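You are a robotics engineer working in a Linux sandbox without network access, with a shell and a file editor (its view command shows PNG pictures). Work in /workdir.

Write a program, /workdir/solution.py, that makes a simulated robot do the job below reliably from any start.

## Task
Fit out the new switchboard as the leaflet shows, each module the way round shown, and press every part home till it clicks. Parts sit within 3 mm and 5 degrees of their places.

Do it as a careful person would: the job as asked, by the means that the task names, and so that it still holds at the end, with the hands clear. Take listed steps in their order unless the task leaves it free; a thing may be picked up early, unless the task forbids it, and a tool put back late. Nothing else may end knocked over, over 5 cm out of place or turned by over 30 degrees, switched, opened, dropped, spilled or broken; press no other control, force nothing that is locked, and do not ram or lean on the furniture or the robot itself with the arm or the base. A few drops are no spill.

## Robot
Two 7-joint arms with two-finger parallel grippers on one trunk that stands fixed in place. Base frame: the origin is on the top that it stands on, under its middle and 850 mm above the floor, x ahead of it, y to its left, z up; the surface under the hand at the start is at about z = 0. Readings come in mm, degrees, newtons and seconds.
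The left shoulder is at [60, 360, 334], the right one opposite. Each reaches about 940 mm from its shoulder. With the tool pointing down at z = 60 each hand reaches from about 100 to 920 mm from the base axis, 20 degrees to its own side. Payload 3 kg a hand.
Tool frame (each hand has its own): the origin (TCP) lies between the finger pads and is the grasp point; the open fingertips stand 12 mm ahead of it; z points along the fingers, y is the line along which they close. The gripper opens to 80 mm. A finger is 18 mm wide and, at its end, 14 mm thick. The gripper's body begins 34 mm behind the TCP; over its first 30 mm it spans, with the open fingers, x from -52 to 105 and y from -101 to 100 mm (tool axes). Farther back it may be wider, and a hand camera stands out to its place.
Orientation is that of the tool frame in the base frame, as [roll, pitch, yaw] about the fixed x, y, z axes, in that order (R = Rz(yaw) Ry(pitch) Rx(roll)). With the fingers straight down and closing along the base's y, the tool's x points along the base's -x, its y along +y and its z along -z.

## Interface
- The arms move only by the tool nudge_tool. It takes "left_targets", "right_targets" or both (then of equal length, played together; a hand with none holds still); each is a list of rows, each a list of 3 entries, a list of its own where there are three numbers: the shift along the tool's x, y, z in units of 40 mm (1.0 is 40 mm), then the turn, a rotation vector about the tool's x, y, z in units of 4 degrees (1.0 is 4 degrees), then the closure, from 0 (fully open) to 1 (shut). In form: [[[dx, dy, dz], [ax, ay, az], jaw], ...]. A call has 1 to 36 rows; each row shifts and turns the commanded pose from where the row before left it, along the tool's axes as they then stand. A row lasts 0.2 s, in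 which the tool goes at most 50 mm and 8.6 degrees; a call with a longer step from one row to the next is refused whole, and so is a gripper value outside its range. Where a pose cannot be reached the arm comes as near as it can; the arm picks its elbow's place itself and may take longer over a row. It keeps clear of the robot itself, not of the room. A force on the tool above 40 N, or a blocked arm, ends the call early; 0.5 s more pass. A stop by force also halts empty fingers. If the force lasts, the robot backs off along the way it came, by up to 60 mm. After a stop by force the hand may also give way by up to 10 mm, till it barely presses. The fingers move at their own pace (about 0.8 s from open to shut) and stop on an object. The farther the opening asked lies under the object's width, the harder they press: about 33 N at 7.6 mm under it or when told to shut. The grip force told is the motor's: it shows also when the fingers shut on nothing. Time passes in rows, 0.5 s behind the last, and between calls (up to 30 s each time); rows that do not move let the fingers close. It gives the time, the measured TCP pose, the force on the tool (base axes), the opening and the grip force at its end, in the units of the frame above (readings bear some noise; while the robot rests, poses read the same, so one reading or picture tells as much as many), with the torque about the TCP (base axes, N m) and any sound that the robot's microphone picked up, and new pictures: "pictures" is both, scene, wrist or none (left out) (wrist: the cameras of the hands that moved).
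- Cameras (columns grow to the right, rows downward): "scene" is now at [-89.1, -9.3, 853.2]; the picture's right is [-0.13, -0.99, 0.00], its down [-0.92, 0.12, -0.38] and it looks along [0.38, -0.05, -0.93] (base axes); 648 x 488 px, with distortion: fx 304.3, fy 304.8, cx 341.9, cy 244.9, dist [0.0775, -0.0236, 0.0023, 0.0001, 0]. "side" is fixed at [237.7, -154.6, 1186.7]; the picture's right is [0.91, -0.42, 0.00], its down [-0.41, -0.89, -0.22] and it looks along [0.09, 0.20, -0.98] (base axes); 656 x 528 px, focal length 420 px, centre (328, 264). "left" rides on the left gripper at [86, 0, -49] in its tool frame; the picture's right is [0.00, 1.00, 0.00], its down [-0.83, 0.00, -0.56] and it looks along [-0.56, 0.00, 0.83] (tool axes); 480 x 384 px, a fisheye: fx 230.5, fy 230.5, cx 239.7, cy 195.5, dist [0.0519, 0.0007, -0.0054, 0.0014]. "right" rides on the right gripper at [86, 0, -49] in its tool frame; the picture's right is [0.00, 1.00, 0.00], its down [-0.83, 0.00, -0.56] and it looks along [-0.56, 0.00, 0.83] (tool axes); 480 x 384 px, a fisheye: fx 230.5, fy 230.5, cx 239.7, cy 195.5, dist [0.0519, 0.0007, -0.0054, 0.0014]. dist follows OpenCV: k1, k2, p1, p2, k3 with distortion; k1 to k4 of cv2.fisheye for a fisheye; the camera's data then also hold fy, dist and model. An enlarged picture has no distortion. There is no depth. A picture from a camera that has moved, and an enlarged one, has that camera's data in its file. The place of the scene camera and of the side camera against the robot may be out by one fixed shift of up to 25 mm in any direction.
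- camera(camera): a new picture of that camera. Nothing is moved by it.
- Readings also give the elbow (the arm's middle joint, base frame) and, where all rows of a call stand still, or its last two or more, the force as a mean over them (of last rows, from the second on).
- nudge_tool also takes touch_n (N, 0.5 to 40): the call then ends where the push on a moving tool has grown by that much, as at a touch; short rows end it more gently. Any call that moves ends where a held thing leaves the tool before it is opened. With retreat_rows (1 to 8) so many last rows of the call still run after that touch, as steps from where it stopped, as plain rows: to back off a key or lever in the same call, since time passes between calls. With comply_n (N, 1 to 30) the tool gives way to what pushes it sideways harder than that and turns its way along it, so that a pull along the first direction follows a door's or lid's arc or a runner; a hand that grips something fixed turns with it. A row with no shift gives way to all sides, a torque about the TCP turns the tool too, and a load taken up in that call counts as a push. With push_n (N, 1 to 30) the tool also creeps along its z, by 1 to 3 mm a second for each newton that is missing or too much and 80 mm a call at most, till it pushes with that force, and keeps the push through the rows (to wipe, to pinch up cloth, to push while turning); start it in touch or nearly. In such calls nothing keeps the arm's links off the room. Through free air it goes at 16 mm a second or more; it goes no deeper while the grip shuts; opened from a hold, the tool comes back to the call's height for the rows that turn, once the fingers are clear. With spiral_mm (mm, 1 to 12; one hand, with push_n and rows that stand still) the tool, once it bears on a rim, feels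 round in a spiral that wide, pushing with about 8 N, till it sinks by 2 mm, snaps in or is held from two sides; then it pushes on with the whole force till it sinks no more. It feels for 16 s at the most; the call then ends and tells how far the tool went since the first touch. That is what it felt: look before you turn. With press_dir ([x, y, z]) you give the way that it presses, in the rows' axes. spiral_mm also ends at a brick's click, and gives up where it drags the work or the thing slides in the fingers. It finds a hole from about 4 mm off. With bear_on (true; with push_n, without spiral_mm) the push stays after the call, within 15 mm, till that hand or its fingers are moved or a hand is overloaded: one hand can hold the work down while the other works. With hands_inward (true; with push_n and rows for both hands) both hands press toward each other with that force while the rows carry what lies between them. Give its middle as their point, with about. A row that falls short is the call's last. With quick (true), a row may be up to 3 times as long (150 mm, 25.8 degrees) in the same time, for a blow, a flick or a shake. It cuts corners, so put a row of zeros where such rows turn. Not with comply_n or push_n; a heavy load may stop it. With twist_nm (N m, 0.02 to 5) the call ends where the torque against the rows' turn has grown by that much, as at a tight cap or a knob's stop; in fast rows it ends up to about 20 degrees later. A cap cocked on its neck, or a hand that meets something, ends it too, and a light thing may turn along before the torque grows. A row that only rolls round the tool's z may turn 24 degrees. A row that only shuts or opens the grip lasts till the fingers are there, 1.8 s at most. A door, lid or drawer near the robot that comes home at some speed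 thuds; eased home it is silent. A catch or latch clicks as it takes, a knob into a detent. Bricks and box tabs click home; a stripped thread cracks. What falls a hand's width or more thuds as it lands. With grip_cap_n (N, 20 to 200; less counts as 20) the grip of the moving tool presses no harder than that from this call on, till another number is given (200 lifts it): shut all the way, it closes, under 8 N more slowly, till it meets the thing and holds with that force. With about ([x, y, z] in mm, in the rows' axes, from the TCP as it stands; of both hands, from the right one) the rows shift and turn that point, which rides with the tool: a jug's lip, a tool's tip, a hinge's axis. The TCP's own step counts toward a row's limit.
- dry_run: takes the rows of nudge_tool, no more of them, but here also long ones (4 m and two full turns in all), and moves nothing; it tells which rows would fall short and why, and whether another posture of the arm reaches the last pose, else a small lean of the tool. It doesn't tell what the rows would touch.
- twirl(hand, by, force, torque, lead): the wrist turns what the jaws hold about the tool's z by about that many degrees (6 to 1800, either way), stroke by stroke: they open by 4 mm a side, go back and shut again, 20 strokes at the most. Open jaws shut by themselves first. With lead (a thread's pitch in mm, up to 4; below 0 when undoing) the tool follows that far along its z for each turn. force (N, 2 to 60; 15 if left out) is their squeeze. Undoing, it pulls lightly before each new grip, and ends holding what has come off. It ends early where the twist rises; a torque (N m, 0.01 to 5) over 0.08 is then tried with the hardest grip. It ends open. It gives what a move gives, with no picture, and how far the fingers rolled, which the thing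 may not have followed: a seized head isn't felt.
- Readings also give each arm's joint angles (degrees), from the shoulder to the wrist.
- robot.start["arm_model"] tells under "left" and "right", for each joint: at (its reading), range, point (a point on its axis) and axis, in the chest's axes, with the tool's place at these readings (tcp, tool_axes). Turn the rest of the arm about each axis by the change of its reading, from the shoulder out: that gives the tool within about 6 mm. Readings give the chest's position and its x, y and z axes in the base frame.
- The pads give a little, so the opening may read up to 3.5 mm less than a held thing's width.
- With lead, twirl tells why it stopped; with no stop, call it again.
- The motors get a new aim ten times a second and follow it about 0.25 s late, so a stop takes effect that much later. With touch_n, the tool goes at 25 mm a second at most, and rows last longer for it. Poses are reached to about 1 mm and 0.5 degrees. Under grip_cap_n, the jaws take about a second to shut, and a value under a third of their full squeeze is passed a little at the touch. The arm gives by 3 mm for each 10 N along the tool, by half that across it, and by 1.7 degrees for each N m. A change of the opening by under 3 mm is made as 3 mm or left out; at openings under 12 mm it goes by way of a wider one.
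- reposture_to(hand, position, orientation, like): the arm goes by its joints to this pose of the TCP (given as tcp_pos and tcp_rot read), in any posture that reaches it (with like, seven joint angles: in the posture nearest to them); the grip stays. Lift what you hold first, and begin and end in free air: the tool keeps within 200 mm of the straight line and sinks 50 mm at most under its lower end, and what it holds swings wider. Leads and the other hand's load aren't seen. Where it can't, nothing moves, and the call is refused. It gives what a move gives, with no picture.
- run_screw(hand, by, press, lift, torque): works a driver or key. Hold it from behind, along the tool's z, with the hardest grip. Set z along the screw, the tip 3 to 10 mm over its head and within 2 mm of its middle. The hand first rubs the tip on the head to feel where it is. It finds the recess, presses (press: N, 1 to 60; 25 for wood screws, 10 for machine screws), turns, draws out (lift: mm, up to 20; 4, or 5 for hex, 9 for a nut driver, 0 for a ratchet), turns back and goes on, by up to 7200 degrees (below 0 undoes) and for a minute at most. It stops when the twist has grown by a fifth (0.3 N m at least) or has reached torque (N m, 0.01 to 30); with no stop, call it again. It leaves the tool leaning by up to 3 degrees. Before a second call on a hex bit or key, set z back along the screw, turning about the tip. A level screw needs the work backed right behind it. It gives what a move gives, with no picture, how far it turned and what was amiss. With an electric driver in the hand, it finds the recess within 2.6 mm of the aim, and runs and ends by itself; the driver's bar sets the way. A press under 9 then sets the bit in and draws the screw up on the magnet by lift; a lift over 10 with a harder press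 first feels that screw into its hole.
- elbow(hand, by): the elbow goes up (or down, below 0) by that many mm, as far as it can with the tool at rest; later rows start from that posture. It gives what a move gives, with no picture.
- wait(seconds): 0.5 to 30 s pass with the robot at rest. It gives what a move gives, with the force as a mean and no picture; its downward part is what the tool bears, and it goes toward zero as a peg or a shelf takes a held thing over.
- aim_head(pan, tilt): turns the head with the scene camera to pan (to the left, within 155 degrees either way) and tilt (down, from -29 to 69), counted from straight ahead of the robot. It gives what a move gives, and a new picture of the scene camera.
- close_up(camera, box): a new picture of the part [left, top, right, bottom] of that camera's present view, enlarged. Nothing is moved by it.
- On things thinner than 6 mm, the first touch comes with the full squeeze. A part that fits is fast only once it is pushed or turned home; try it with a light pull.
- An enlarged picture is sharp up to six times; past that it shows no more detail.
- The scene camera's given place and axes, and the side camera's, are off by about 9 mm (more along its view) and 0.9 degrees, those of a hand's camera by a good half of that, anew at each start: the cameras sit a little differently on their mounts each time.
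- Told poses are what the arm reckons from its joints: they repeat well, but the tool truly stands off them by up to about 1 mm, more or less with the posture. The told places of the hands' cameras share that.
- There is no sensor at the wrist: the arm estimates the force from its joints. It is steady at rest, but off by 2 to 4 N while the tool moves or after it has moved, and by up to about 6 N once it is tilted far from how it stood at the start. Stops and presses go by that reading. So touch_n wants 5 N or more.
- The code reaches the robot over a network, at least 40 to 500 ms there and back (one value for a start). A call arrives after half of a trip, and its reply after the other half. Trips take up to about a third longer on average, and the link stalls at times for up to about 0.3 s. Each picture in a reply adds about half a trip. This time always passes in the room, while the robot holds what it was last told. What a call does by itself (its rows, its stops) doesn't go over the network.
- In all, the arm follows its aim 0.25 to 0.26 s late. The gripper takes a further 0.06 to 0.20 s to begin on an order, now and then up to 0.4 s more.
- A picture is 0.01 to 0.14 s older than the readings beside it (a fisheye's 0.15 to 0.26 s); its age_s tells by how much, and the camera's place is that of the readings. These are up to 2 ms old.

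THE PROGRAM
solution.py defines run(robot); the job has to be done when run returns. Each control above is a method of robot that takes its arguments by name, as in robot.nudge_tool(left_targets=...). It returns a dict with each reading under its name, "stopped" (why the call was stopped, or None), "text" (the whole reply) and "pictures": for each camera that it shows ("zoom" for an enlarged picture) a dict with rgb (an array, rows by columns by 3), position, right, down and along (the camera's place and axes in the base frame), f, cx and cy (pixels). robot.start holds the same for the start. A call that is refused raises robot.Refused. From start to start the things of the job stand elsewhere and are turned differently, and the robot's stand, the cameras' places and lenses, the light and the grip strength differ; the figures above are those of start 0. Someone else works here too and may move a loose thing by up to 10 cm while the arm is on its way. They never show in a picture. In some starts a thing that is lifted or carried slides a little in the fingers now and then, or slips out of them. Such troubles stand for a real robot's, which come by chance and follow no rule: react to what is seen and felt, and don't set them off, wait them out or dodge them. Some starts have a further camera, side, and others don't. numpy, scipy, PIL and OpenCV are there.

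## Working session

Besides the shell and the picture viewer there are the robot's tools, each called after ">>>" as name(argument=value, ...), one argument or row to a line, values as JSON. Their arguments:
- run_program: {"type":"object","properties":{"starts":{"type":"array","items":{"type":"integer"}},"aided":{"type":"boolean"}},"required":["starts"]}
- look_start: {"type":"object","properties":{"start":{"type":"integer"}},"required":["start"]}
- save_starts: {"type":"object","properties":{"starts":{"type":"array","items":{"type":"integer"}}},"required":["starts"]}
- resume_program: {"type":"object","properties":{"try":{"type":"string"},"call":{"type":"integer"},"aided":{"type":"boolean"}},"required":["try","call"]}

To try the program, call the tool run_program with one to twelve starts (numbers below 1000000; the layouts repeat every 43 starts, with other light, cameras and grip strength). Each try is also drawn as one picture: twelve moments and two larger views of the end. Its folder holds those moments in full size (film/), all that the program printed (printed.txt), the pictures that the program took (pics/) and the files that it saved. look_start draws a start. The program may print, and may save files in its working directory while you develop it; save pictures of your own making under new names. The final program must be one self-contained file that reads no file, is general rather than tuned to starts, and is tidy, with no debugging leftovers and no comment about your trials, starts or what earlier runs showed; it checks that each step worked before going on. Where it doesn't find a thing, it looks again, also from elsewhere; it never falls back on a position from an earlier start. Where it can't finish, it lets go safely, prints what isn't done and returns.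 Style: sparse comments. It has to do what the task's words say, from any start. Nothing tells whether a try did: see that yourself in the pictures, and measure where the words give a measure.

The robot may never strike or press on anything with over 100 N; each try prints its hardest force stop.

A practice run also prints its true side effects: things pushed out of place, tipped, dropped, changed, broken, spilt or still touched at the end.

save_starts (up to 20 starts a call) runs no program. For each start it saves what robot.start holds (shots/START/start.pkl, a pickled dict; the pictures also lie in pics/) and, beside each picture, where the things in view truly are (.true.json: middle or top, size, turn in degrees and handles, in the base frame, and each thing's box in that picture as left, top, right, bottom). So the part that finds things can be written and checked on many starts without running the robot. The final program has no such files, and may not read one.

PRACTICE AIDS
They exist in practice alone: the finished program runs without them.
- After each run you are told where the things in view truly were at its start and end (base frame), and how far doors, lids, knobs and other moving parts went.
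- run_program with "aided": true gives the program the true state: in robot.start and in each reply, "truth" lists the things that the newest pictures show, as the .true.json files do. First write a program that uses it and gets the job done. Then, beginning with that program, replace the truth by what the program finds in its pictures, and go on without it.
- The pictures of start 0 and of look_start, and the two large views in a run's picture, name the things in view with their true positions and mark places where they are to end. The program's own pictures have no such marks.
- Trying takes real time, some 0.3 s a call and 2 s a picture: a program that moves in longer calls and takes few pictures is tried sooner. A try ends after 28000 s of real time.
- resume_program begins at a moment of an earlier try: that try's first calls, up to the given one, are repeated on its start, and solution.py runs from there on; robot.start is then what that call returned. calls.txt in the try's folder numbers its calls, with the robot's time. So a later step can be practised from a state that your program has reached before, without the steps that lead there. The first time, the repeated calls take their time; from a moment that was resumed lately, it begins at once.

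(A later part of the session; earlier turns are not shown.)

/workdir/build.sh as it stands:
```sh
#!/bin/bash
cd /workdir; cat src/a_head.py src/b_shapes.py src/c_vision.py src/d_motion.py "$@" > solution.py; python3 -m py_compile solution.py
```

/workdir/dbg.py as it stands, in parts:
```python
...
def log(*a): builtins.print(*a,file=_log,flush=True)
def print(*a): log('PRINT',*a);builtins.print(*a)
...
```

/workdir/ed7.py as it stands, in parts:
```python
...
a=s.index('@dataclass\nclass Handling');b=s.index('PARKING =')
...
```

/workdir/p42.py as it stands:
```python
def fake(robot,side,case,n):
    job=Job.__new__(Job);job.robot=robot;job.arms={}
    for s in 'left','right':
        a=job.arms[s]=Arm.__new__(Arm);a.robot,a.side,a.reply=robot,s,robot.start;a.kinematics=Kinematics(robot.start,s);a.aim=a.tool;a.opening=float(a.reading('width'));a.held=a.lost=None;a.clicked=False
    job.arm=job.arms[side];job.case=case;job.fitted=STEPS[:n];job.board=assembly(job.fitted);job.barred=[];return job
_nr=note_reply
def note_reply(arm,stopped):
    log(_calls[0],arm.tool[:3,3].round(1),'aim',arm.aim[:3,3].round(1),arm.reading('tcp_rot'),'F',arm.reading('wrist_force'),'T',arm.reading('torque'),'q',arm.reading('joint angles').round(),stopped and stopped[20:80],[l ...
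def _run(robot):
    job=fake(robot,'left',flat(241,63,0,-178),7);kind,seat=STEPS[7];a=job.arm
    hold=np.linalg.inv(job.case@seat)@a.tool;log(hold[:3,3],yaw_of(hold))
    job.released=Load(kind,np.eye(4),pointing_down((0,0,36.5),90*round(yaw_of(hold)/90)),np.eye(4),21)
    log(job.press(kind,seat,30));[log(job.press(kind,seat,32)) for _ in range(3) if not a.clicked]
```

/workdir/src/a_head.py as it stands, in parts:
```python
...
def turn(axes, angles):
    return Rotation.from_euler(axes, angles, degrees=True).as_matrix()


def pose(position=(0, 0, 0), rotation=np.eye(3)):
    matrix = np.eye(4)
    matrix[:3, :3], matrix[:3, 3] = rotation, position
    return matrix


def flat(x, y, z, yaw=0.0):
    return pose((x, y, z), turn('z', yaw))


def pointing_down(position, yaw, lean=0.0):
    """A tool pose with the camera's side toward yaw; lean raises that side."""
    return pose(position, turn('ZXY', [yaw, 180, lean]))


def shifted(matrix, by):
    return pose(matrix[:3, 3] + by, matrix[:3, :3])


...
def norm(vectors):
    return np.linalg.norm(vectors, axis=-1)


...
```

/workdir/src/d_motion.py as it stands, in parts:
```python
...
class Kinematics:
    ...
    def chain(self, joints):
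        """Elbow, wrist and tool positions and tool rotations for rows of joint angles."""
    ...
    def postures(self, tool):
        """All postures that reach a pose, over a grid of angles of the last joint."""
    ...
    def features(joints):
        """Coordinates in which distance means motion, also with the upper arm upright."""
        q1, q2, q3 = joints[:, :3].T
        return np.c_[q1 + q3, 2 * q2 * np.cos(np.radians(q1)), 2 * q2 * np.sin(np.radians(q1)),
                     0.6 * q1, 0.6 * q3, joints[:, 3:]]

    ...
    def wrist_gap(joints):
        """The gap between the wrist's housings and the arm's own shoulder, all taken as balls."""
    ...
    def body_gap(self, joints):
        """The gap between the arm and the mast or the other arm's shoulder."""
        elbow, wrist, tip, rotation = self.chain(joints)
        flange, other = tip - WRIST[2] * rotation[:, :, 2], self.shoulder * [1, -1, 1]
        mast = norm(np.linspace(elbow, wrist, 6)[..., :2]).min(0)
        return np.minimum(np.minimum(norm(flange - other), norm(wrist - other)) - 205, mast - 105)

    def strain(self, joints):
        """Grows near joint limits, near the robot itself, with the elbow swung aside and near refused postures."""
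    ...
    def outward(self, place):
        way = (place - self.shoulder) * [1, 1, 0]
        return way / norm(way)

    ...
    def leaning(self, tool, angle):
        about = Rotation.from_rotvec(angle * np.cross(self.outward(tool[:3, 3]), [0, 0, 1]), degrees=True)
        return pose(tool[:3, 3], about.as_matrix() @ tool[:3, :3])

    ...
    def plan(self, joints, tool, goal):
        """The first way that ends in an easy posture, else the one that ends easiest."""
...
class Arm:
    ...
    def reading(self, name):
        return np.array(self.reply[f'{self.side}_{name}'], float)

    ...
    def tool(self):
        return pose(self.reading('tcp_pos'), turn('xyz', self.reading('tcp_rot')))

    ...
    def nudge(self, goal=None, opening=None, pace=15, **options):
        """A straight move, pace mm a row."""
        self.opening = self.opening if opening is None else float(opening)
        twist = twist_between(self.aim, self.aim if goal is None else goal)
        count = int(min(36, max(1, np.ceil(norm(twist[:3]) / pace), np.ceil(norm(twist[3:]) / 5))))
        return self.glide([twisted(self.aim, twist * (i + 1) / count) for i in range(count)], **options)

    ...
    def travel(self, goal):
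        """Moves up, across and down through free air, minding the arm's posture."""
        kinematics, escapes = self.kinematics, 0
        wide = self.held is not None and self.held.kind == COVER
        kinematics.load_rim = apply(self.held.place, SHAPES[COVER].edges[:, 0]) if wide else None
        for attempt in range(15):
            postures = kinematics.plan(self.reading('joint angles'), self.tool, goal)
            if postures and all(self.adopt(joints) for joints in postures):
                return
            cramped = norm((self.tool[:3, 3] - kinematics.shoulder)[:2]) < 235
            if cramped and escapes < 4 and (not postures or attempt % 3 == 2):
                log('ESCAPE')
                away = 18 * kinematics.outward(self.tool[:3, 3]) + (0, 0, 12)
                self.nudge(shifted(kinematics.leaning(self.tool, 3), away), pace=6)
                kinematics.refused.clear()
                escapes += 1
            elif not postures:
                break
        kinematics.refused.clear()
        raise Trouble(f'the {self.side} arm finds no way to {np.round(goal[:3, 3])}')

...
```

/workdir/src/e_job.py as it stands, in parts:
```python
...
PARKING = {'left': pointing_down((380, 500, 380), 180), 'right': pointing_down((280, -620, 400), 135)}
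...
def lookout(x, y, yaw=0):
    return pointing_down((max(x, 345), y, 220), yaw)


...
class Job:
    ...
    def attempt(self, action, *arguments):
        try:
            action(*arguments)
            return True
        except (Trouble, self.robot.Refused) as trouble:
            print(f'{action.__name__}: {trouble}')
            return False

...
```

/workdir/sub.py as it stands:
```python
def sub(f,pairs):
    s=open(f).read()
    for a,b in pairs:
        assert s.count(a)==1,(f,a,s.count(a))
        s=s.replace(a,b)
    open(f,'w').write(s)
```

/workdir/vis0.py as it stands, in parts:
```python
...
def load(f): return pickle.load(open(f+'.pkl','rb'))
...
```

```bash
cd /workdir && cat > p50.py <<'EOF'
def run(robot):
    import pickle
    s={k:v for k,v in robot.start.items() if k!='pictures'}
    pickle.dump(s,open('st171.pkl','wb'))
    print(robot.start['text']); print(list(robot.start))
EOF
./build.sh src/e_job.py p50.py; ls runs/070_start171; tail -3 runs/070_start171/calls.txt; head -3 runs/070_start171/calls.txt
```

```text
calls.txt
film
film.png
pics
printed.txt
solution.py
386 826.8 s nudge_tool
387 847.1 s nudge_tool
388 848.1 s nudge_tool
1 3.6 s reposture_to
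2 5.1 s reposture_to
3 6.7 s reposture_to
```

>>> resume_program(
  try="070_start171",
  call=370,
)

```text
start 171: the program ran to its end; ended at 684 s after 0 calls; force stops 2, the hardest at 49 N; side effects: none; picture: runs/071_start171/film.png
truly, at the start (base frame, mm): switchboard case middle [241.0, 67.0, 18.0], turned -178.0 degrees; black rocker middle [232.0, 367.0, 23.0], turned -83.0 degrees; black rocker middle [222.0, 446.0, 23.0], turned -83.0 degrees; blue bell push middle [246.0, 248.0, 23.0], turned -83.0 degrees; blank module middle [237.0, 327.0, 21.0], turned -83.0 degrees; fan regulator middle [308.0, 356.0, 25.0], turned -83.0 degrees; white outlet module middle [317.0, 277.0, 21.0], turned -83.0 degrees; black rocker middle [242.0, 287.0, 23.0], turned -83.0 degrees; red lamp rocker middle [227.0, 407.0, 23.0], turned -83.0 degrees; grey outlet module middle [298.0, 435.0, 21.0], turned -83.0 degrees; black fan knob middle [373.0, 364.0, 12.0], turned -83.0 degrees; green safety cap middle [363.0, 444.0, 17.0], turned -83.0 degrees; cover plate middle [264.0, -293.0, 20.0], turned -87.0 degrees; orange safety cap middle [383.0, 285.0, 17.0], turned -83.0 degrees; ceiling light switch middle [638.0, 424.0, 265.0], turned to 7.0 degrees (shut -7.0, open 7.0); sink light switch middle [638.0, 400.0, 268.0], turned to -7.0 degrees (shut -7.0, open 7.0)
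truly, at the end (base frame, mm): switchboard case middle [243.0, 62.0, 18.0], turned -178.0 degrees; black rocker middle [253.0, 94.0, 31.0], turned -178.0 degrees; black rocker middle [300.0, 32.0, 31.0], turned -178.0 degrees; blue bell push middle [255.0, 30.0, 31.0], turned -178.0 degrees; blank module middle [232.0, 29.0, 29.0], turned -178.0 degrees; fan regulator middle [199.0, 29.0, 33.0], turned -177.0 degrees; white outlet module middle [286.0, 96.0, 29.0], turned -178.0 degrees; black rocker middle [277.0, 31.0, 31.0], turned -178.0 degrees; red lamp rocker middle [227.0, 407.0, 23.0], turned -83.0 degrees; grey outlet module middle [298.0, 435.0, 21.0], turned -83.0 degrees; black fan knob middle [373.0, 364.0, 12.0], turned -83.0 degrees; green safety cap middle [363.0, 444.0, 17.0], turned -83.0 degrees; cover plate middle [264.0, -293.0, 20.0], turned -87.0 degrees; orange safety cap middle [383.0, 285.0, 17.0], turned -83.0 degrees; kettle lid middle [423.0, -666.0, 185.0], turned to -0.0 degrees (shut 0.0, open 80.0); brown tray middle [300.0, 355.0, 6.0], turned -83.0 degrees
truly, parts that move: ceiling light switch turns from -7 (shut) to 7 (open) degrees: 7 at the start, 7 to 7 on the way, 7 at the end; sink light switch turns from -7 (shut) to 7 (open) degrees: -7 at the start, -7 to -7 on the way, -7 at the end; right socket switch turns from -7 (shut) to 7 (open) degrees: -7 at the start, -7 to -7 on the way, -7 at the end; left socket switch turns from -7 (shut) to 7 (open) degrees: -7 at the start, -7 to -7 on the way, -7 at the end; kettle lid turns from 0 (shut) to 80 (open) degrees: -0 at the start, -0 to -0 on the way, -0 at the end
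time: 684.1
left_tcp_pos: [247.7, 101.9, 64.1]
left_tcp_rot: [-180.0, -0.1, -87.6]
left_wrist_force: [-0.5, 1.7, -1.4]
left_torque: [-0.04, -0.11, 0.08]
left_width: 79.5
left_gripper_force: 0.0
left_joint angles: [142.7, -29.1, -107.9, 162.1, -74.9, 28.6, -162.3]
left_elbow: [248.0, 404.0, 597.9]
right_tcp_pos: [280.6, -619.0, 399.9]
right_tcp_rot: [-179.9, -0.2, 134.9]
right_wrist_force: [1.0, -0.2, 1.3]
right_torque: [-0.22, 0.16, 0.15]
right_width: 80.1
right_gripper_force: 0.1
right_joint angles: [-43.2, -40.0, -5.1, 145.2, -3.5, 75.0, -1.1]
right_elbow: [-47.1, -269.1, 628.9]
left joints allow a turn about the tool's z of: [50.0, -20.0]
chest position: [0.1, 0.1, 334.0]
chest axes: [[1.0, 0.0, 0.0], [0.0, 1.0, 0.0], [0.0, 0.0, 1.0]]
stops so far: 2, the hardest at 49 N
['stopped', 'text', 'time', 'left_tcp_pos', 'left_tcp_rot', 'left_wrist_force', 'left_torque', 'left_width', 'left_gripper_force', 'left_joint angles', 'left_elbow', 'right_tcp_pos', 'right_tcp_rot', 'right_wrist_force', 'right_torque', 'right_width', 'right_gripper_force', 'right_joint angles', 'right_elbow', "left joints allow a turn about the tool's z of", 'chest position', 'chest axes', 'stops so far', 'pictures', 'arm_model']
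```

```bash
cd /workdir && cat > t171.py <<'EOF'
import pickle,time,numpy as np,importlib,sys
S=importlib.import_module(sys.argv[1] if len(sys.argv)>1 else 'final_070')
np.set_printoptions(suppress=True,precision=1,linewidth=160)
st=pickle.load(open('runs/071_start171/st171.pkl','rb'))
K=S.Kinematics(st,'left')
q=np.array(st['left_joint angles']);tool=S.pose(st['left_tcp_pos'],S.turn('xyz',np.array(st['left_tcp_rot'])))
print(K.shoulder,K.chain(q)[2],K.wrist_gap(q[None]),K.body_gap(q[None]),K.strain(q[None]))
for goal in [S.pointing_down((225,407,73),-83+90),S.pointing_down((225,407,73),-83-90),S.lookout(345,300),S.PARKING['left']]:
    t=time.time();p=K.plan(q,tool,goal);print(goal[:3,3],time.time()-t);print(None if p is None else np.array(p))
P=K.postures(tool);print(len(P));d=S.norm(K.features(P)-K.features(q[None]));o=np.argsort(d)
print(np.c_[P,d,K.strain(P)][o][:200:4])
EOF
python3 t171.py; ls runs/070_start171/pics | tail -4; cat runs/070_start171/pics/$(ls runs/070_start171/pics | grep json | tail -1)
```

```text
[ 60.1 360.1 334. ] [[248.3 102.   64.4]] [1.2] [224.6] [1824.3]
[225. 407.  73.] 12.173031330108643
None
[225. 407.  73.] 9.622327327728271
None
[345. 300. 220.] 13.016910076141357
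None
[380. 500. 380.] 12.12589144706726
None
139
[[ 156.1  -15.4 -117.6  164.4  -59.    15.8 -172.    38.4 1490. ]
 [  28.9    4.7   21.   169.   -13.8    6.7 -204.   141.1  366.5]
 [  12.     5.8   34.7  168.3  -25.2    7.6 -196.   142.6  221.6]
 [  -1.8    7.6   45.5  167.3  -36.4    9.  -188.   144.2  186.5]
 [ -13.4   10.5   54.4  166.   -47.6   11.5 -180.   145.8  515.8]
 [  96.8   29.6  -54.4  144.6 -123.7  -28.9  -94.   155.5  265.2]
 [ 100.2   31.7  -58.1  145.5 -119.3  -30.9  -98.   156.2  370.9]
 [  87.4   25.5  -43.4  142.2 -135.7  -25.2  -82.   159.6  135. ]
 [  81.6   23.9  -36.1  140.9 -143.4  -23.7  -74.   165.3  101.9]
 [  75.9   22.7  -28.9  139.7 -150.8  -22.7  -66.   172.3  100.2]
 [  70.3   22.   -21.7  138.8 -158.1  -22.   -58.   180.3  179.1]
 [ -81.5  -30.6  123.8  145.  -121.5  -29.8  -96.   244.9  434.4]
 [ -88.   -27.2  131.2  143.4 -129.8  -26.7  -88.   249.2  335.9]
 [ -94.   -25.   138.4  141.9 -137.7  -24.7  -80.   255.3  315. ]
 [ -99.9  -23.5  145.7  140.6 -145.2  -23.4  -72.   262.4  338.9]
 [-105.5  -22.5  152.9  139.5 -152.6  -22.5  -64.   270.2  434.6]
 [-111.1  -21.8  160.1  138.7 -159.9  -21.8  -56.   278.5  727.7]
 [  36.5   22.1   23.2  139.   156.9  -22.1   -8.   308.9  155.7]
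 [  39.2   21.8   19.6  138.6  160.6  -21.8  -12.   309.1  253.3]
 [  26.6   23.8   35.7  140.8  144.   -23.6    6.   309.3  100.8]
 [  20.8   25.4   43.   142.1  136.4  -25.    14.   310.2  131.5]
 [  14.7   27.7   50.2  143.6  128.5  -27.1   22.   311.6  195.6]
 [   8.2   31.4   57.6  145.3  120.1  -30.5   30.   313.6  347.8]
 [ 130.1   14.3  -61.   164.6   57.1   14.9  106.   314.8  199. ]
 [ 135.3   17.7  -65.   163.8   63.    18.1  102.   315.7  178.6]
 [ 143.4   26.5  -70.9  162.4   72.9   26.2   96.   320.7  205.8]
 [ -42.1  -20.   113.1  163.3   66.1   20.2  100.   360.   247. ]
 [ -52.6  -12.9  121.   165.1   54.3   13.7  108.   361.4  328.5]
 [ -33.4  -31.7  107.   161.9   76.9   31.    94.   364.4  260.9]
 [ 160.8   78.3  -77.8  161.4   97.9   75.    92.   380.3 1016.4]
 [-159.9   -5.1 -151.7  168.7  -19.5    7.1 -200.   401.9  827.3]
 [-159.2  -25.4 -137.   142.1  136.4  -25.    14.   473.9  534.4]
 [-153.4  -23.8 -144.3  140.8  144.   -23.6    6.   474.5  436. ]
 [-147.7  -22.7 -151.4  139.6  151.5  -22.6   -2.   475.6  459.6]
 [-142.2  -21.9 -158.6  138.8  158.8  -21.9  -10.   477.1  672.6]]
398_zoom.json
398_zoom.png
405_zoom.json
405_zoom.png
{"position": [255.2, 3.5, 124.8], "right": [-0.9994, -0.0334, 0.0038], "down": [-0.0217, 0.7273, 0.6859], "along": [-0.0256, 0.6854, -0.7276], "f": 492.7, "cx": 244.4, "cy": 241.2, "age_s": 0.23}
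```

```bash
cd /workdir && cat > ed37.py <<'EOF'
from sub import sub
sub('src/d_motion.py',[("""            if cramped and escapes < 4 and (not postures or attempt % 3 == 2):
                away = 18 * kinematics.outward(self.tool[:3, 3]) + (0, 0, 12)
                self.nudge(shifted(kinematics.leaning(self.tool, 3), away), pace=6)
""","""            folded = kinematics.wrist_gap(self.reading('joint angles')[None])[0] < 30
            if (cramped or folded) and escapes < 4 and (not postures or attempt % 3 == 2):
                # Low over the work, a lean takes the wrist off the shoulder without sweeping the fingers.
                out, lean = (18, 3) if cramped else (0, -5) if self.tool[2, 3] < 80 else (25, 0)
                away = out * kinematics.outward(self.tool[:3, 3]) + (0, 0, 12)
                self.nudge(shifted(kinematics.leaning(self.tool, lean), away), pace=6)
""")])
EOF
python3 ed37.py; cat dbg.py | head -60; cat > p51.py <<'EOF'
def _run(robot):
    job=fake(robot,'left',flat(243,62,0,-178),7);a=job.arm
    job.attempt(a.travel,pointing_down((225,407,73),7))
    log(a.reading('tcp_pos'),a.reading('tcp_rot'),a.reading('joint angles'))
    job.attempt(a.travel,PARKING['left'])
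    log(a.reading('tcp_pos'),a.reading('tcp_rot'),a.reading('joint angles'))
EOF
./build.sh src/e_job.py dbg.py p42.py p51.py
```

```text
import pickle, traceback, builtins, time as _time
np.set_printoptions(precision=2,suppress=True,linewidth=200,legacy='1.25')
_View=View.__init__
_n=[0];_calls=[0]
_log=open('log.txt','w');_jl=open('joints.txt','w');_al=open('adopt.txt','w')
def log(*a): builtins.print(*a,file=_log,flush=True)
def print(*a): log('PRINT',*a);builtins.print(*a)
def _init(self,picture,told,mount,blockers):
    _View(self,picture,told,mount,blockers);_n[0]+=1;self.n=_n[0]
    p=dict(picture);p.update(told=told,mount=mount.copy(),blockers=blockers);self.picture=p;self.canvas=np.asarray(p['rgb'])[:,:,::-1].copy()
    pickle.dump(p,open('v%03d.pkl'%self.n,'wb'));_log.write('[v%03d] '%self.n)
    cv2.imwrite('v%03d.jpg'%self.n,self.canvas)
View.__init__=_init
def show(v,items):
    im=v.canvas
    for shape,T in items:
        c=Contour(v,shape,T,1,[s2.solid(T2) for s2,T2 in items if s2 is not shape])
        if not c.count: continue
        w=c.nearest(c.moves(T),.45)[1]**2
        for e,wi in zip(v.project(apply(T,shape.edges[c.shown])),w):
            m=e.mean(0);e=m+(e-m)*.5
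            cv2.line(im,tuple((e[0]*16).astype(int)),tuple((e[1]*16).astype(int)),(0,255,0) if wi>.4 else (255,0,255),1,cv2.LINE_AA,4)
    cv2.imwrite('v%03d.jpg'%v.n,im)
def note_reply(arm,stopped):
    q=arm.reading('joint angles')
    if q[3]>150 and arm.tool[2,3]<90: builtins.print(_calls[0],arm.tool[:3,3].round(),round(lean_of(arm.tool)),q.round(),'gap',arm.kinematics.wrist_gap(q[None]).round(),stopped and stopped[:60],file=_jl,flush=True)
    h=[l for l in arm.reply['text'].split('\n') if 'heard' in l]
    if h or (stopped and 'the force' not in stopped[:45]): log('   !',_calls[0],arm.tool[:3,3].round(),'w',arm.reading('width'),h,stopped)
def _plain(x):
    if isinstance(x,(Sighting,Load)): return (type(x).__name__,dict(x.__dict__))
    return x
def _back(x):
    return globals()[x[0]](**x[1]) if isinstance(x,tuple) and x and x[0] in('Sighting','Load') else x
def checkpoint(job,name):
    log('=====' if name in SHAPES else '  --',name,'t',(job.arm or job.arms['left']).reply['time'],'call',_calls[0])
    d={k:v for k,v in job.__dict__.items() if k not in('robot','arms','arm','board')}
    d['seen']=[_plain(s) for s in job.seen];d['released']=_plain(job.released)
    arms={s:{k:_plain(v) for k,v in a.__dict__.items() if k not in('robot','kinematics')} for s,a in job.arms.items()}
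    pickle.dump((d,arms,job.arm and job.arm.side),open('state%d.pk'%_calls[0],'wb'))
def restore(robot,f):
    d,arms,side=pickle.load(open('/workdir/runs/'+f+'.pk','rb'))
    job=Job.__new__(Job);job.__dict__.update(d);job.seen=[_back(s) for s in job.seen];job.robot=robot;job.arms={};job.released=_back(d.get('released'));job.__dict__.setdefault('misses',0);job.__dict__.setdefault('dropped',{});job.__dict__.setdefault('tray_end',460);job.__dict__.setdefault('case_lost',False)
    for s,v in arms.items():
        a=job.arms[s]=Arm.__new__(Arm);a.__dict__.update({k:_back(x) for k,x in v.items()});a.robot=robot;a.__dict__.setdefault('lost',None);a.kinematics=Kinematics(robot.start,s);a.reply=robot.start
    job.arm=job.arms.get(side);job.board=assembly(job.fitted);_calls[0]=int(f.split('state')[1])
    return job
class _Counting:
    def __init__(s,r): s._r=r;s._q={};s.start=r.start;s.Refused=r.Refused
    def __getattr__(s,n):
        def f(**k):
            _calls[0]+=1
            try: r=getattr(s._r,n)(**k)
            except s.Refused as e:
                if n=='reposture_to': _al.write(repr((_calls[0],k['hand'],list(s._q.get(k['hand'],[])),k['like'],None,str(e)))+'\n');_al.flush()
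                raise
            if n=='reposture_to': _al.write(repr((_calls[0],k['hand'],list(s._q.get(k['hand'],[])),k['like'],list(r[k['hand']+'_joint angles']),r['stopped']))+'\n');_al.flush()
            for h in ('left','right'):
                if h+'_joint angles' in r: s._q[h]=r[h+'_joint angles']Traceback (most recent call last):
  File "/workdir/ed37.py", line 2, in <module>
    sub('src/d_motion.py',[("""            if cramped and escapes < 4 and (not postures or attempt % 3 == 2):
    ~~~^^^^^^^^^^^^^^^^^^^^^^^^^^^^^^^^^^^^^^^^^^^^^^^^^^^^^^^^^^^^^^^^^^^^^^^^^^^^^^^^^^^^^^^^^^^^^^^^^^^^^^
                    away = 18 * kinematics.outward(self.tool[:3, 3]) + (0, 0, 12)
                    ^^^^^^^^^^^^^^^^^^^^^^^^^^^^^^^^^^^^^^^^^^^^^^^^^^^^^^^^^^^^^
    ...<6 lines>...
                    self.nudge(shifted(kinematics.leaning(self.tool, lean), away), pace=6)
                    ^^^^^^^^^^^^^^^^^^^^^^^^^^^^^^^^^^^^^^^^^^^^^^^^^^^^^^^^^^^^^^^^^^^^^^
    """)])
    ^^^^^^
  File "/workdir/sub.py", line 4, in sub
    assert s.count(a)==1,(f,a,s.count(a))
           ^^^^^^^^^^^^^
AssertionError: ('src/d_motion.py', '            if cramped and escapes < 4 and (not postures or attempt % 3 == 2):\n                away = 18 * kinematics.outward(self.tool[:3, 3]) + (0, 0, 12)\n                self.nudge(shifted(kinematics.leaning(self.tool, 3), away), pace=6)\n', 0)
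```

>>> resume_program(
  try="070_start171",
  call=370,
)

```text
start 171: the program ran to its end; ended at 684 s after 0 calls; force stops 0; side effects: none; picture: runs/072_start171/film.png
truly, at the start (base frame, mm): switchboard case middle [241.0, 67.0, 18.0], turned -178.0 degrees; black rocker middle [232.0, 367.0, 23.0], turned -83.0 degrees; black rocker middle [222.0, 446.0, 23.0], turned -83.0 degrees; blue bell push middle [246.0, 248.0, 23.0], turned -83.0 degrees; blank module middle [237.0, 327.0, 21.0], turned -83.0 degrees; fan regulator middle [308.0, 356.0, 25.0], turned -83.0 degrees; white outlet module middle [317.0, 277.0, 21.0], turned -83.0 degrees; black rocker middle [242.0, 287.0, 23.0], turned -83.0 degrees; red lamp rocker middle [227.0, 407.0, 23.0], turned -83.0 degrees; grey outlet module middle [298.0, 435.0, 21.0], turned -83.0 degrees; black fan knob middle [373.0, 364.0, 12.0], turned -83.0 degrees; green safety cap middle [363.0, 444.0, 17.0], turned -83.0 degrees; cover plate middle [264.0, -293.0, 20.0], turned -87.0 degrees; orange safety cap middle [383.0, 285.0, 17.0], turned -83.0 degrees; ceiling light switch middle [638.0, 424.0, 265.0], turned to 7.0 degrees (shut -7.0, open 7.0); sink light switch middle [638.0, 400.0, 268.0], turned to -7.0 degrees (shut -7.0, open 7.0)
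truly, at the end (base frame, mm): switchboard case middle [243.0, 62.0, 18.0], turned -178.0 degrees; black rocker middle [253.0, 94.0, 31.0], turned -178.0 degrees; black rocker middle [300.0, 32.0, 31.0], turned -178.0 degrees; blue bell push middle [255.0, 30.0, 31.0], turned -178.0 degrees; blank module middle [232.0, 29.0, 29.0], turned -178.0 degrees; fan regulator middle [199.0, 29.0, 33.0], turned -177.0 degrees; white outlet module middle [286.0, 96.0, 29.0], turned -178.0 degrees; black rocker middle [277.0, 31.0, 31.0], turned -178.0 degrees; red lamp rocker middle [227.0, 407.0, 23.0], turned -83.0 degrees; grey outlet module middle [298.0, 435.0, 21.0], turned -83.0 degrees; black fan knob middle [373.0, 364.0, 12.0], turned -83.0 degrees; green safety cap middle [363.0, 444.0, 17.0], turned -83.0 degrees; cover plate middle [264.0, -293.0, 20.0], turned -87.0 degrees; orange safety cap middle [383.0, 285.0, 17.0], turned -83.0 degrees; kettle lid middle [423.0, -666.0, 185.0], turned to -0.0 degrees (shut 0.0, open 80.0); brown tray middle [300.0, 355.0, 6.0], turned -83.0 degrees
truly, parts that move: ceiling light switch turns from -7 (shut) to 7 (open) degrees: 7 at the start, 7 to 7 on the way, 7 at the end; sink light switch turns from -7 (shut) to 7 (open) degrees: -7 at the start, -7 to -7 on the way, -7 at the end; kettle lid turns from 0 (shut) to 80 (open) degrees: -0 at the start, -0 to -0 on the way, -0 at the end
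travel: the left arm finds no way to [225. 407.  73.]
travel: the left arm finds no way to [380. 500. 380.]
```

```bash
cd /workdir && grep -n -B4 -A10 "cramped and escapes" src/d_motion.py; cat > ed37.py <<'EOF'
from sub import sub
sub('src/d_motion.py',[("""            if cramped and escapes < 4 and (not postures or attempt % 3 == 2):
""","""            folded = kinematics.wrist_gap(self.reading('joint angles')[None])[0] < 30
            if (cramped or folded) and escapes < 4 and (not postures or attempt % 3 == 2):
"""),("""                away = 18 * kinematics""","""                # Low over the work, a lean takes the wrist off the shoulder without sweeping the fingers.
                out, lean = (18, 3) if cramped else (0, -5) if self.tool[2, 3] < 80 else (25, 0)
                away = out * kinematics"""),("kinematics.leaning(self.tool, 3)","kinematics.leaning(self.tool, lean)")])
EOF
python3 ed37.py && ./build.sh src/e_job.py dbg.py p42.py p51.py && echo ok
```

```text
341-            postures = kinematics.plan(self.reading('joint angles'), self.tool, goal)
342-            if postures and all(self.adopt(joints) for joints in postures):
343-                return
344-            cramped = norm((self.tool[:3, 3] - kinematics.shoulder)[:2]) < 235
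345:            if cramped and escapes < 4 and (not postures or attempt % 3 == 2):
346-                log('ESCAPE')
347-                away = 18 * kinematics.outward(self.tool[:3, 3]) + (0, 0, 12)
348-                self.nudge(shifted(kinematics.leaning(self.tool, 3), away), pace=6)
349-                kinematics.refused.clear()
350-                escapes += 1
351-            elif not postures:
352-                break
353-        kinematics.refused.clear()
354-        raise Trouble(f'the {self.side} arm finds no way to {np.round(goal[:3, 3])}')
355-
ok
```

>>> resume_program(
  try="070_start171",
  call=370,
)

```text
start 171: the program ran to its end; ended at 760 s after 29 calls; force stops 0; side effects: none; picture: runs/073_start171/film.png
truly, at the start (base frame, mm): switchboard case middle [241.0, 67.0, 18.0], turned -178.0 degrees; black rocker middle [232.0, 367.0, 23.0], turned -83.0 degrees; black rocker middle [222.0, 446.0, 23.0], turned -83.0 degrees; blue bell push middle [246.0, 248.0, 23.0], turned -83.0 degrees; blank module middle [237.0, 327.0, 21.0], turned -83.0 degrees; fan regulator middle [308.0, 356.0, 25.0], turned -83.0 degrees; white outlet module middle [317.0, 277.0, 21.0], turned -83.0 degrees; black rocker middle [242.0, 287.0, 23.0], turned -83.0 degrees; red lamp rocker middle [227.0, 407.0, 23.0], turned -83.0 degrees; grey outlet module middle [298.0, 435.0, 21.0], turned -83.0 degrees; black fan knob middle [373.0, 364.0, 12.0], turned -83.0 degrees; green safety cap middle [363.0, 444.0, 17.0], turned -83.0 degrees; cover plate middle [264.0, -293.0, 20.0], turned -87.0 degrees; orange safety cap middle [383.0, 285.0, 17.0], turned -83.0 degrees; ceiling light switch middle [638.0, 424.0, 265.0], turned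 to 7.0 degrees (shut -7.0, open 7.0); sink light switch middle [638.0, 400.0, 268.0], turned to -7.0 degrees (shut -7.0, open 7.0)
truly, at the end (base frame, mm): switchboard case middle [243.0, 62.0, 18.0], turned -178.0 degrees; black rocker middle [253.0, 94.0, 31.0], turned -178.0 degrees; black rocker middle [300.0, 32.0, 31.0], turned -178.0 degrees; blue bell push middle [255.0, 30.0, 31.0], turned -178.0 degrees; blank module middle [232.0, 29.0, 29.0], turned -178.0 degrees; fan regulator middle [199.0, 29.0, 33.0], turned -177.0 degrees; white outlet module middle [286.0, 96.0, 29.0], turned -178.0 degrees; black rocker middle [277.0, 31.0, 31.0], turned -178.0 degrees; red lamp rocker middle [227.0, 407.0, 23.0], turned -83.0 degrees; grey outlet module middle [298.0, 435.0, 21.0], turned -83.0 degrees; black fan knob middle [373.0, 364.0, 12.0], turned -83.0 degrees; green safety cap middle [363.0, 444.0, 17.0], turned -83.0 degrees; cover plate middle [264.0, -293.0, 20.0], turned -87.0 degrees; orange safety cap middle [383.0, 285.0, 17.0], turned -83.0 degrees; kettle lid middle [423.0, -666.0, 185.0], turned to -0.0 degrees (shut 0.0, open 80.0); ceiling light switch middle [638.0, 424.0, 265.0], turned to 7.0 degrees (shut -7.0, open 7.0)
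truly, parts that move: ceiling light switch turns from -7 (shut) to 7 (open) degrees: 7 at the start, 7 to 7 on the way, 7 at the end; sink light switch turns from -7 (shut) to 7 (open) degrees: -7 at the start, -7 to -7 on the way, -7 at the end; kettle lid turns from 0 (shut) to 80 (open) degrees: -0 at the start, -0 to -0 on the way, -0 at the end
```

```bash
cd /workdir && cut -c1-330 runs/073_start171/log.txt
```

```text
ESCAPE
1 [247.2 102.   75.9] aim [247.7 101.9  76.1] [176.9   4.2 -87.7] F [ 0.3  1.1 -2.8] T [0.01 0.07 0.  ] q [ 138.  -31. -101.  161.  -64.   36. -170.] None ['stops so far: 2, the hardest at 49 N']
2 [248.9  99.7 110.1] aim [249.3  99.7 110.6] [179.9   4.1 -77.8] F [-0.7 -0.1 -0.8] T [0.2  0.03 0.04] q [ 120.  -19.  -76.  165.  -43.   31. -173.] None ['stops so far: 2, the hardest at 49 N']
3 [266.3  81.4 114.8] aim [266.5  81.3 115. ] [-179.9    2.9    1.5] F [-3.5  0.7 -1.5] T [ 0.   -0.39  0.04] q [ 107.   -9.  -58.  164.  -14.   23. -117.] None ['stops so far: 2, the hardest at 49 N']
4 [279.4  67.  118.5] aim [279.3  67.6 118.3] [180.   2.  61.] F [-2.3 -1.2 -0.9] T [ 0.27 -0.22 -0.01] q [ 94.  -5. -43. 163.  -4.  20. -64.] None ['stops so far: 2, the hardest at 49 N']
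5 [289.7  56.4 120.8] aim [290.   56.1 121.1] [-179.9    1.   110.4] F [-0.5 -1.  -1.5] T [0.22 0.05 0.03] q [ 88.  -3. -36. 160.  -3.  21. -15.] None ['stops so far: 2, the hardest at 49 N']
6 [300.3  44.9 124.4] aim [300.7  44.6 123.9] [-175.8    7.1  160.6] F [-0.6  0.1 -3.3] T [ 0.08 -0.07 -0.04] q [ 98.  -2. -47. 162.  -8.  11.  39.] None ['stops so far: 2, the hardest at 49 N']
7 [304.5  40.1 124.5] aim [305.  40. 125.] [179.9   0.2 180. ] F [-0.4 -1.5 -1.8] T [ 0.23 -0.09  0.03] q [ 98.   0. -46. 156.   0.  24.  53.] None ['stops so far: 2, the hardest at 49 N']
8 [303.3  69.3 124.2] aim [303.   69.4 123.8] [-165.5    6.7 -164.5] F [-0.6  0.2 -0.7] T [ 0.13 -0.12 -0.08] q [ 46.  -2.   8. 169.  12.  -2.  56.] None ['stops so far: 2, the hardest at 49 N']
9 [300.1 113.3 121.9] aim [300.  113.5 122.1] [-164.1    2.4 -143.7] F [-0.3 -0.9 -0.2] T [ 0.19 -0.05  0.12] q [ 20.  -5.  42. 169.  64.  -1.  34.] None ['stops so far: 2, the hardest at 49 N']
10 [297.6 142.9 120.9] aim [298.  142.9 121. ] [-164.    -0.9 -130. ] F [-1.6 -0.5 -1.3] T [ 0.09 -0.16  0.09] q [ -6. -13.  70. 169.  86.   7.  30.] None ['stops so far: 2, the hardest at 49 N']
11 [295.7 172.7 119.8] aim [296.  172.3 119.8] [-156.3   -5.3 -116.2] F [-1.7 -0.8 -1.6] T [ 0.21 -0.07  0.12] q [-10. -14.  68. 166. 134.   5.  -8.] None ['stops so far: 2, the hardest at 49 N']
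12 [293.7 201.8 118.9] aim [293.9 201.8 118.7] [-172.8   -3.2 -101. ] F [-0.8  0.7 -2.2] T [ 0.08 -0.12  0.02] q [-34.   8.  77. 153. 152. -19. -32.] None ['stops so far: 2, the hardest at 49 N']
13 [286.1 319.4 113.7] aim [285.9 319.4 114. ] [179.8  -0.2 -43.4] F [-0.7 -0.8 -1.1] T [ 0.14 -0.13  0.04] q [-64.  11.  83. 157. 153. -24.  -0.] None ['stops so far: 2, the hardest at 49 N']
14 [279.2 422.3 109.9] aim [278.9 422.3 110. ] [179.9   0.1   7.2] F [-0.2 -2.2 -1.5] T [ 0.31 -0.07  0.04] q [-85.  10.  77. 157. 156. -23.  22.] None ['stops so far: 2, the hardest at 49 N']
15 [225.1 407.2  79.4] aim [225.  407.   79.2] [-180.     0.1    6.9] F [-0.7  0.1 -1.2] T [ 0.17 -0.05  0.02] q [-69.   5.  62. 166. 159. -12.  21.] None ['stops so far: 2, the hardest at 49 N']
16 [224.9 406.9  72.9] aim [225. 407.  73.] [-180.     0.2    6.8] F [-1.2 -1.  -0.9] T [ 0.2  -0.11 -0.01] q [-61.   6.  57. 167. 152. -11.  30.] None ['stops so far: 2, the hardest at 49 N']
[224.9 406.9  72.9] [-180.     0.2    6.8] [-60.7   6.2  56.9 167.  152.1 -11.   30.3]
17 [224.9 406.7  78.9] aim [224.9 406.9  79.1] [-180.     0.1    6.9] F [-0.5 -1.2 -1.8] T [ 0.22 -0.06  0.01] q [-68.   5.  62. 166. 158. -12.  22.] None ['stops so far: 2, the hardest at 49 N']
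18 [278.9 422.1 110.1] aim [278.9 422.2 110. ] [-180.     0.4    6.7] F [ 0.7 -0.6 -1.4] T [0.11 0.06 0.01] q [-84.  10.  76. 157. 156. -23.  22.] None ['stops so far: 2, the hardest at 49 N']
19 [286.2 311.  114.5] aim [286.5 311.3 114.4] [-179.9    0.4  -82.4] F [-1.7  1.5 -0.3] T [ 0.   -0.13 -0.02] q [-62.  12.  85. 158. 148. -25. -31.] None ['stops so far: 2, the hardest at 49 N']
20 [292.9 224.6 117.6] aim [292.4 225.  117.7] [ 179.9    0.1 -151.6] F [-1.9  0.1 -1.3] T [ 0.11 -0.19 -0.06] q [-28.  14.  67. 150. 151. -27. -87.] None ['stops so far: 2, the hardest at 49 N']
21 [298.2 138.5 120.7] aim [298.3 138.6 121.1] [-179.2   23.9  139.3] F [-1.4 -1.5 -0.8] T [ 0.23 -0.08  0.11] q [ -16.   -6.   73.  159.  144.    0. -127.] None ['stops so far: 2, the hardest at 49 N']
22 [300.4 102.  122.4] aim [300.8 101.7 122.6] [169.8  22.1 107.5] F [-2.  -0.5 -1.4] T [ 0.17 -0.13  0.02] q [ -24.  -21.   91.  162.  116.   12. -113.] None ['stops so far: 2, the hardest at 49 N']
23 [303.3  64.7 124.4] aim [303.3  64.7 124. ] [173.9   5.3  79.3] F [-0.7  0.8  0.1] T [-0.04 -0.03 -0.02] q [-27. -22.  90. 159.  61.  24. -93.] None ['stops so far: 2, the hardest at 49 N']
24 [305.1  39.9 124.9] aim [305.  40. 125.] [179.9   0.   59.9] F [-0.5  0.4 -1.4] T [-0.01  0.01  0.04] q [-37. -16.  96. 154.  34.  29. -92.] None ['stops so far: 2, the hardest at 49 N']
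25 [319.5 129.4 174.5] aim [319.6 129.4 174.6] [180.   -0.1  83.4] F [-0.6 -1.5 -2.4] T [ 0.26  0.   -0.04] q [ -0. -24.  48. 164.  30.  37. -76.] None ['stops so far: 2, the hardest at 49 N']
26 [336.2 231.6 230.7] aim [336.2 231.7 231.3] [179.9  -0.1 109.9] F [-0.3 -1.2 -1.4] T [ 0.29 -0.07  0.07] q [  2. -40.  27. 168.  22.  50. -62.] None ['stops so far: 2, the hardest at 49 N']
27 [354.7 346.9 295.1] aim [355.  346.7 295. ] [-179.8    0.3  140.2] F [ 0.1 -1.5 -2.7] T [0.28 0.04 0.12] q [ -6. -46.   9. 164.   8.  62. -44.] None ['stops so far: 2, the hardest at 49 N']
28 [373.5 461.7 358.9] aim [373.8 461.7 358.8] [-179.7    0.   170.1] F [-0.3 -1.9 -0.8] T [ 0.34 -0.06  0.04] q [-14. -41.  -4. 152.  -2.  69. -26.] None ['stops so far: 2, the hardest at 49 N']
29 [380.1 500.2 379.7] aim [380. 500. 380.] [-179.9    0.   179.8] F [-2.  -0.2 -1.1] T [ 0.24 -0.17  0.03] q [-16. -38.  -6. 147.  -4.  71. -20.] None ['stops so far: 2, the hardest at 49 N']
[380.1 500.2 379.7] [-179.9    0.   179.8] [-16.1 -38.   -6.4 146.8  -4.   71.1 -20.1]
END calls 29
```

```bash
cd /workdir && python3 final.py && diff final_070.py solution.py; cp solution.py final_074.py
```

```text
undefined set()
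unused set()
unused attrs set()
1578 lines; longest 120 ; over 125: 0
939,941c939,944
<             if cramped and escapes < 4 and (not postures or attempt % 3 == 2):
<                 away = 18 * kinematics.outward(self.tool[:3, 3]) + (0, 0, 12)
<                 self.nudge(shifted(kinematics.leaning(self.tool, 3), away), pace=6)
---
>             folded = kinematics.wrist_gap(self.reading('joint angles')[None])[0] < 30
>             if (cramped or folded) and escapes < 4 and (not postures or attempt % 3 == 2):
>                 # Low over the work, a lean takes the wrist off the shoulder without sweeping the fingers.
>                 out, lean = (18, 3) if cramped else (0, -5) if self.tool[2, 3] < 80 else (25, 0)
>                 away = out * kinematics.outward(self.tool[:3, 3]) + (0, 0, 12)
>                 self.nudge(shifted(kinematics.leaning(self.tool, lean), away), pace=6)
```

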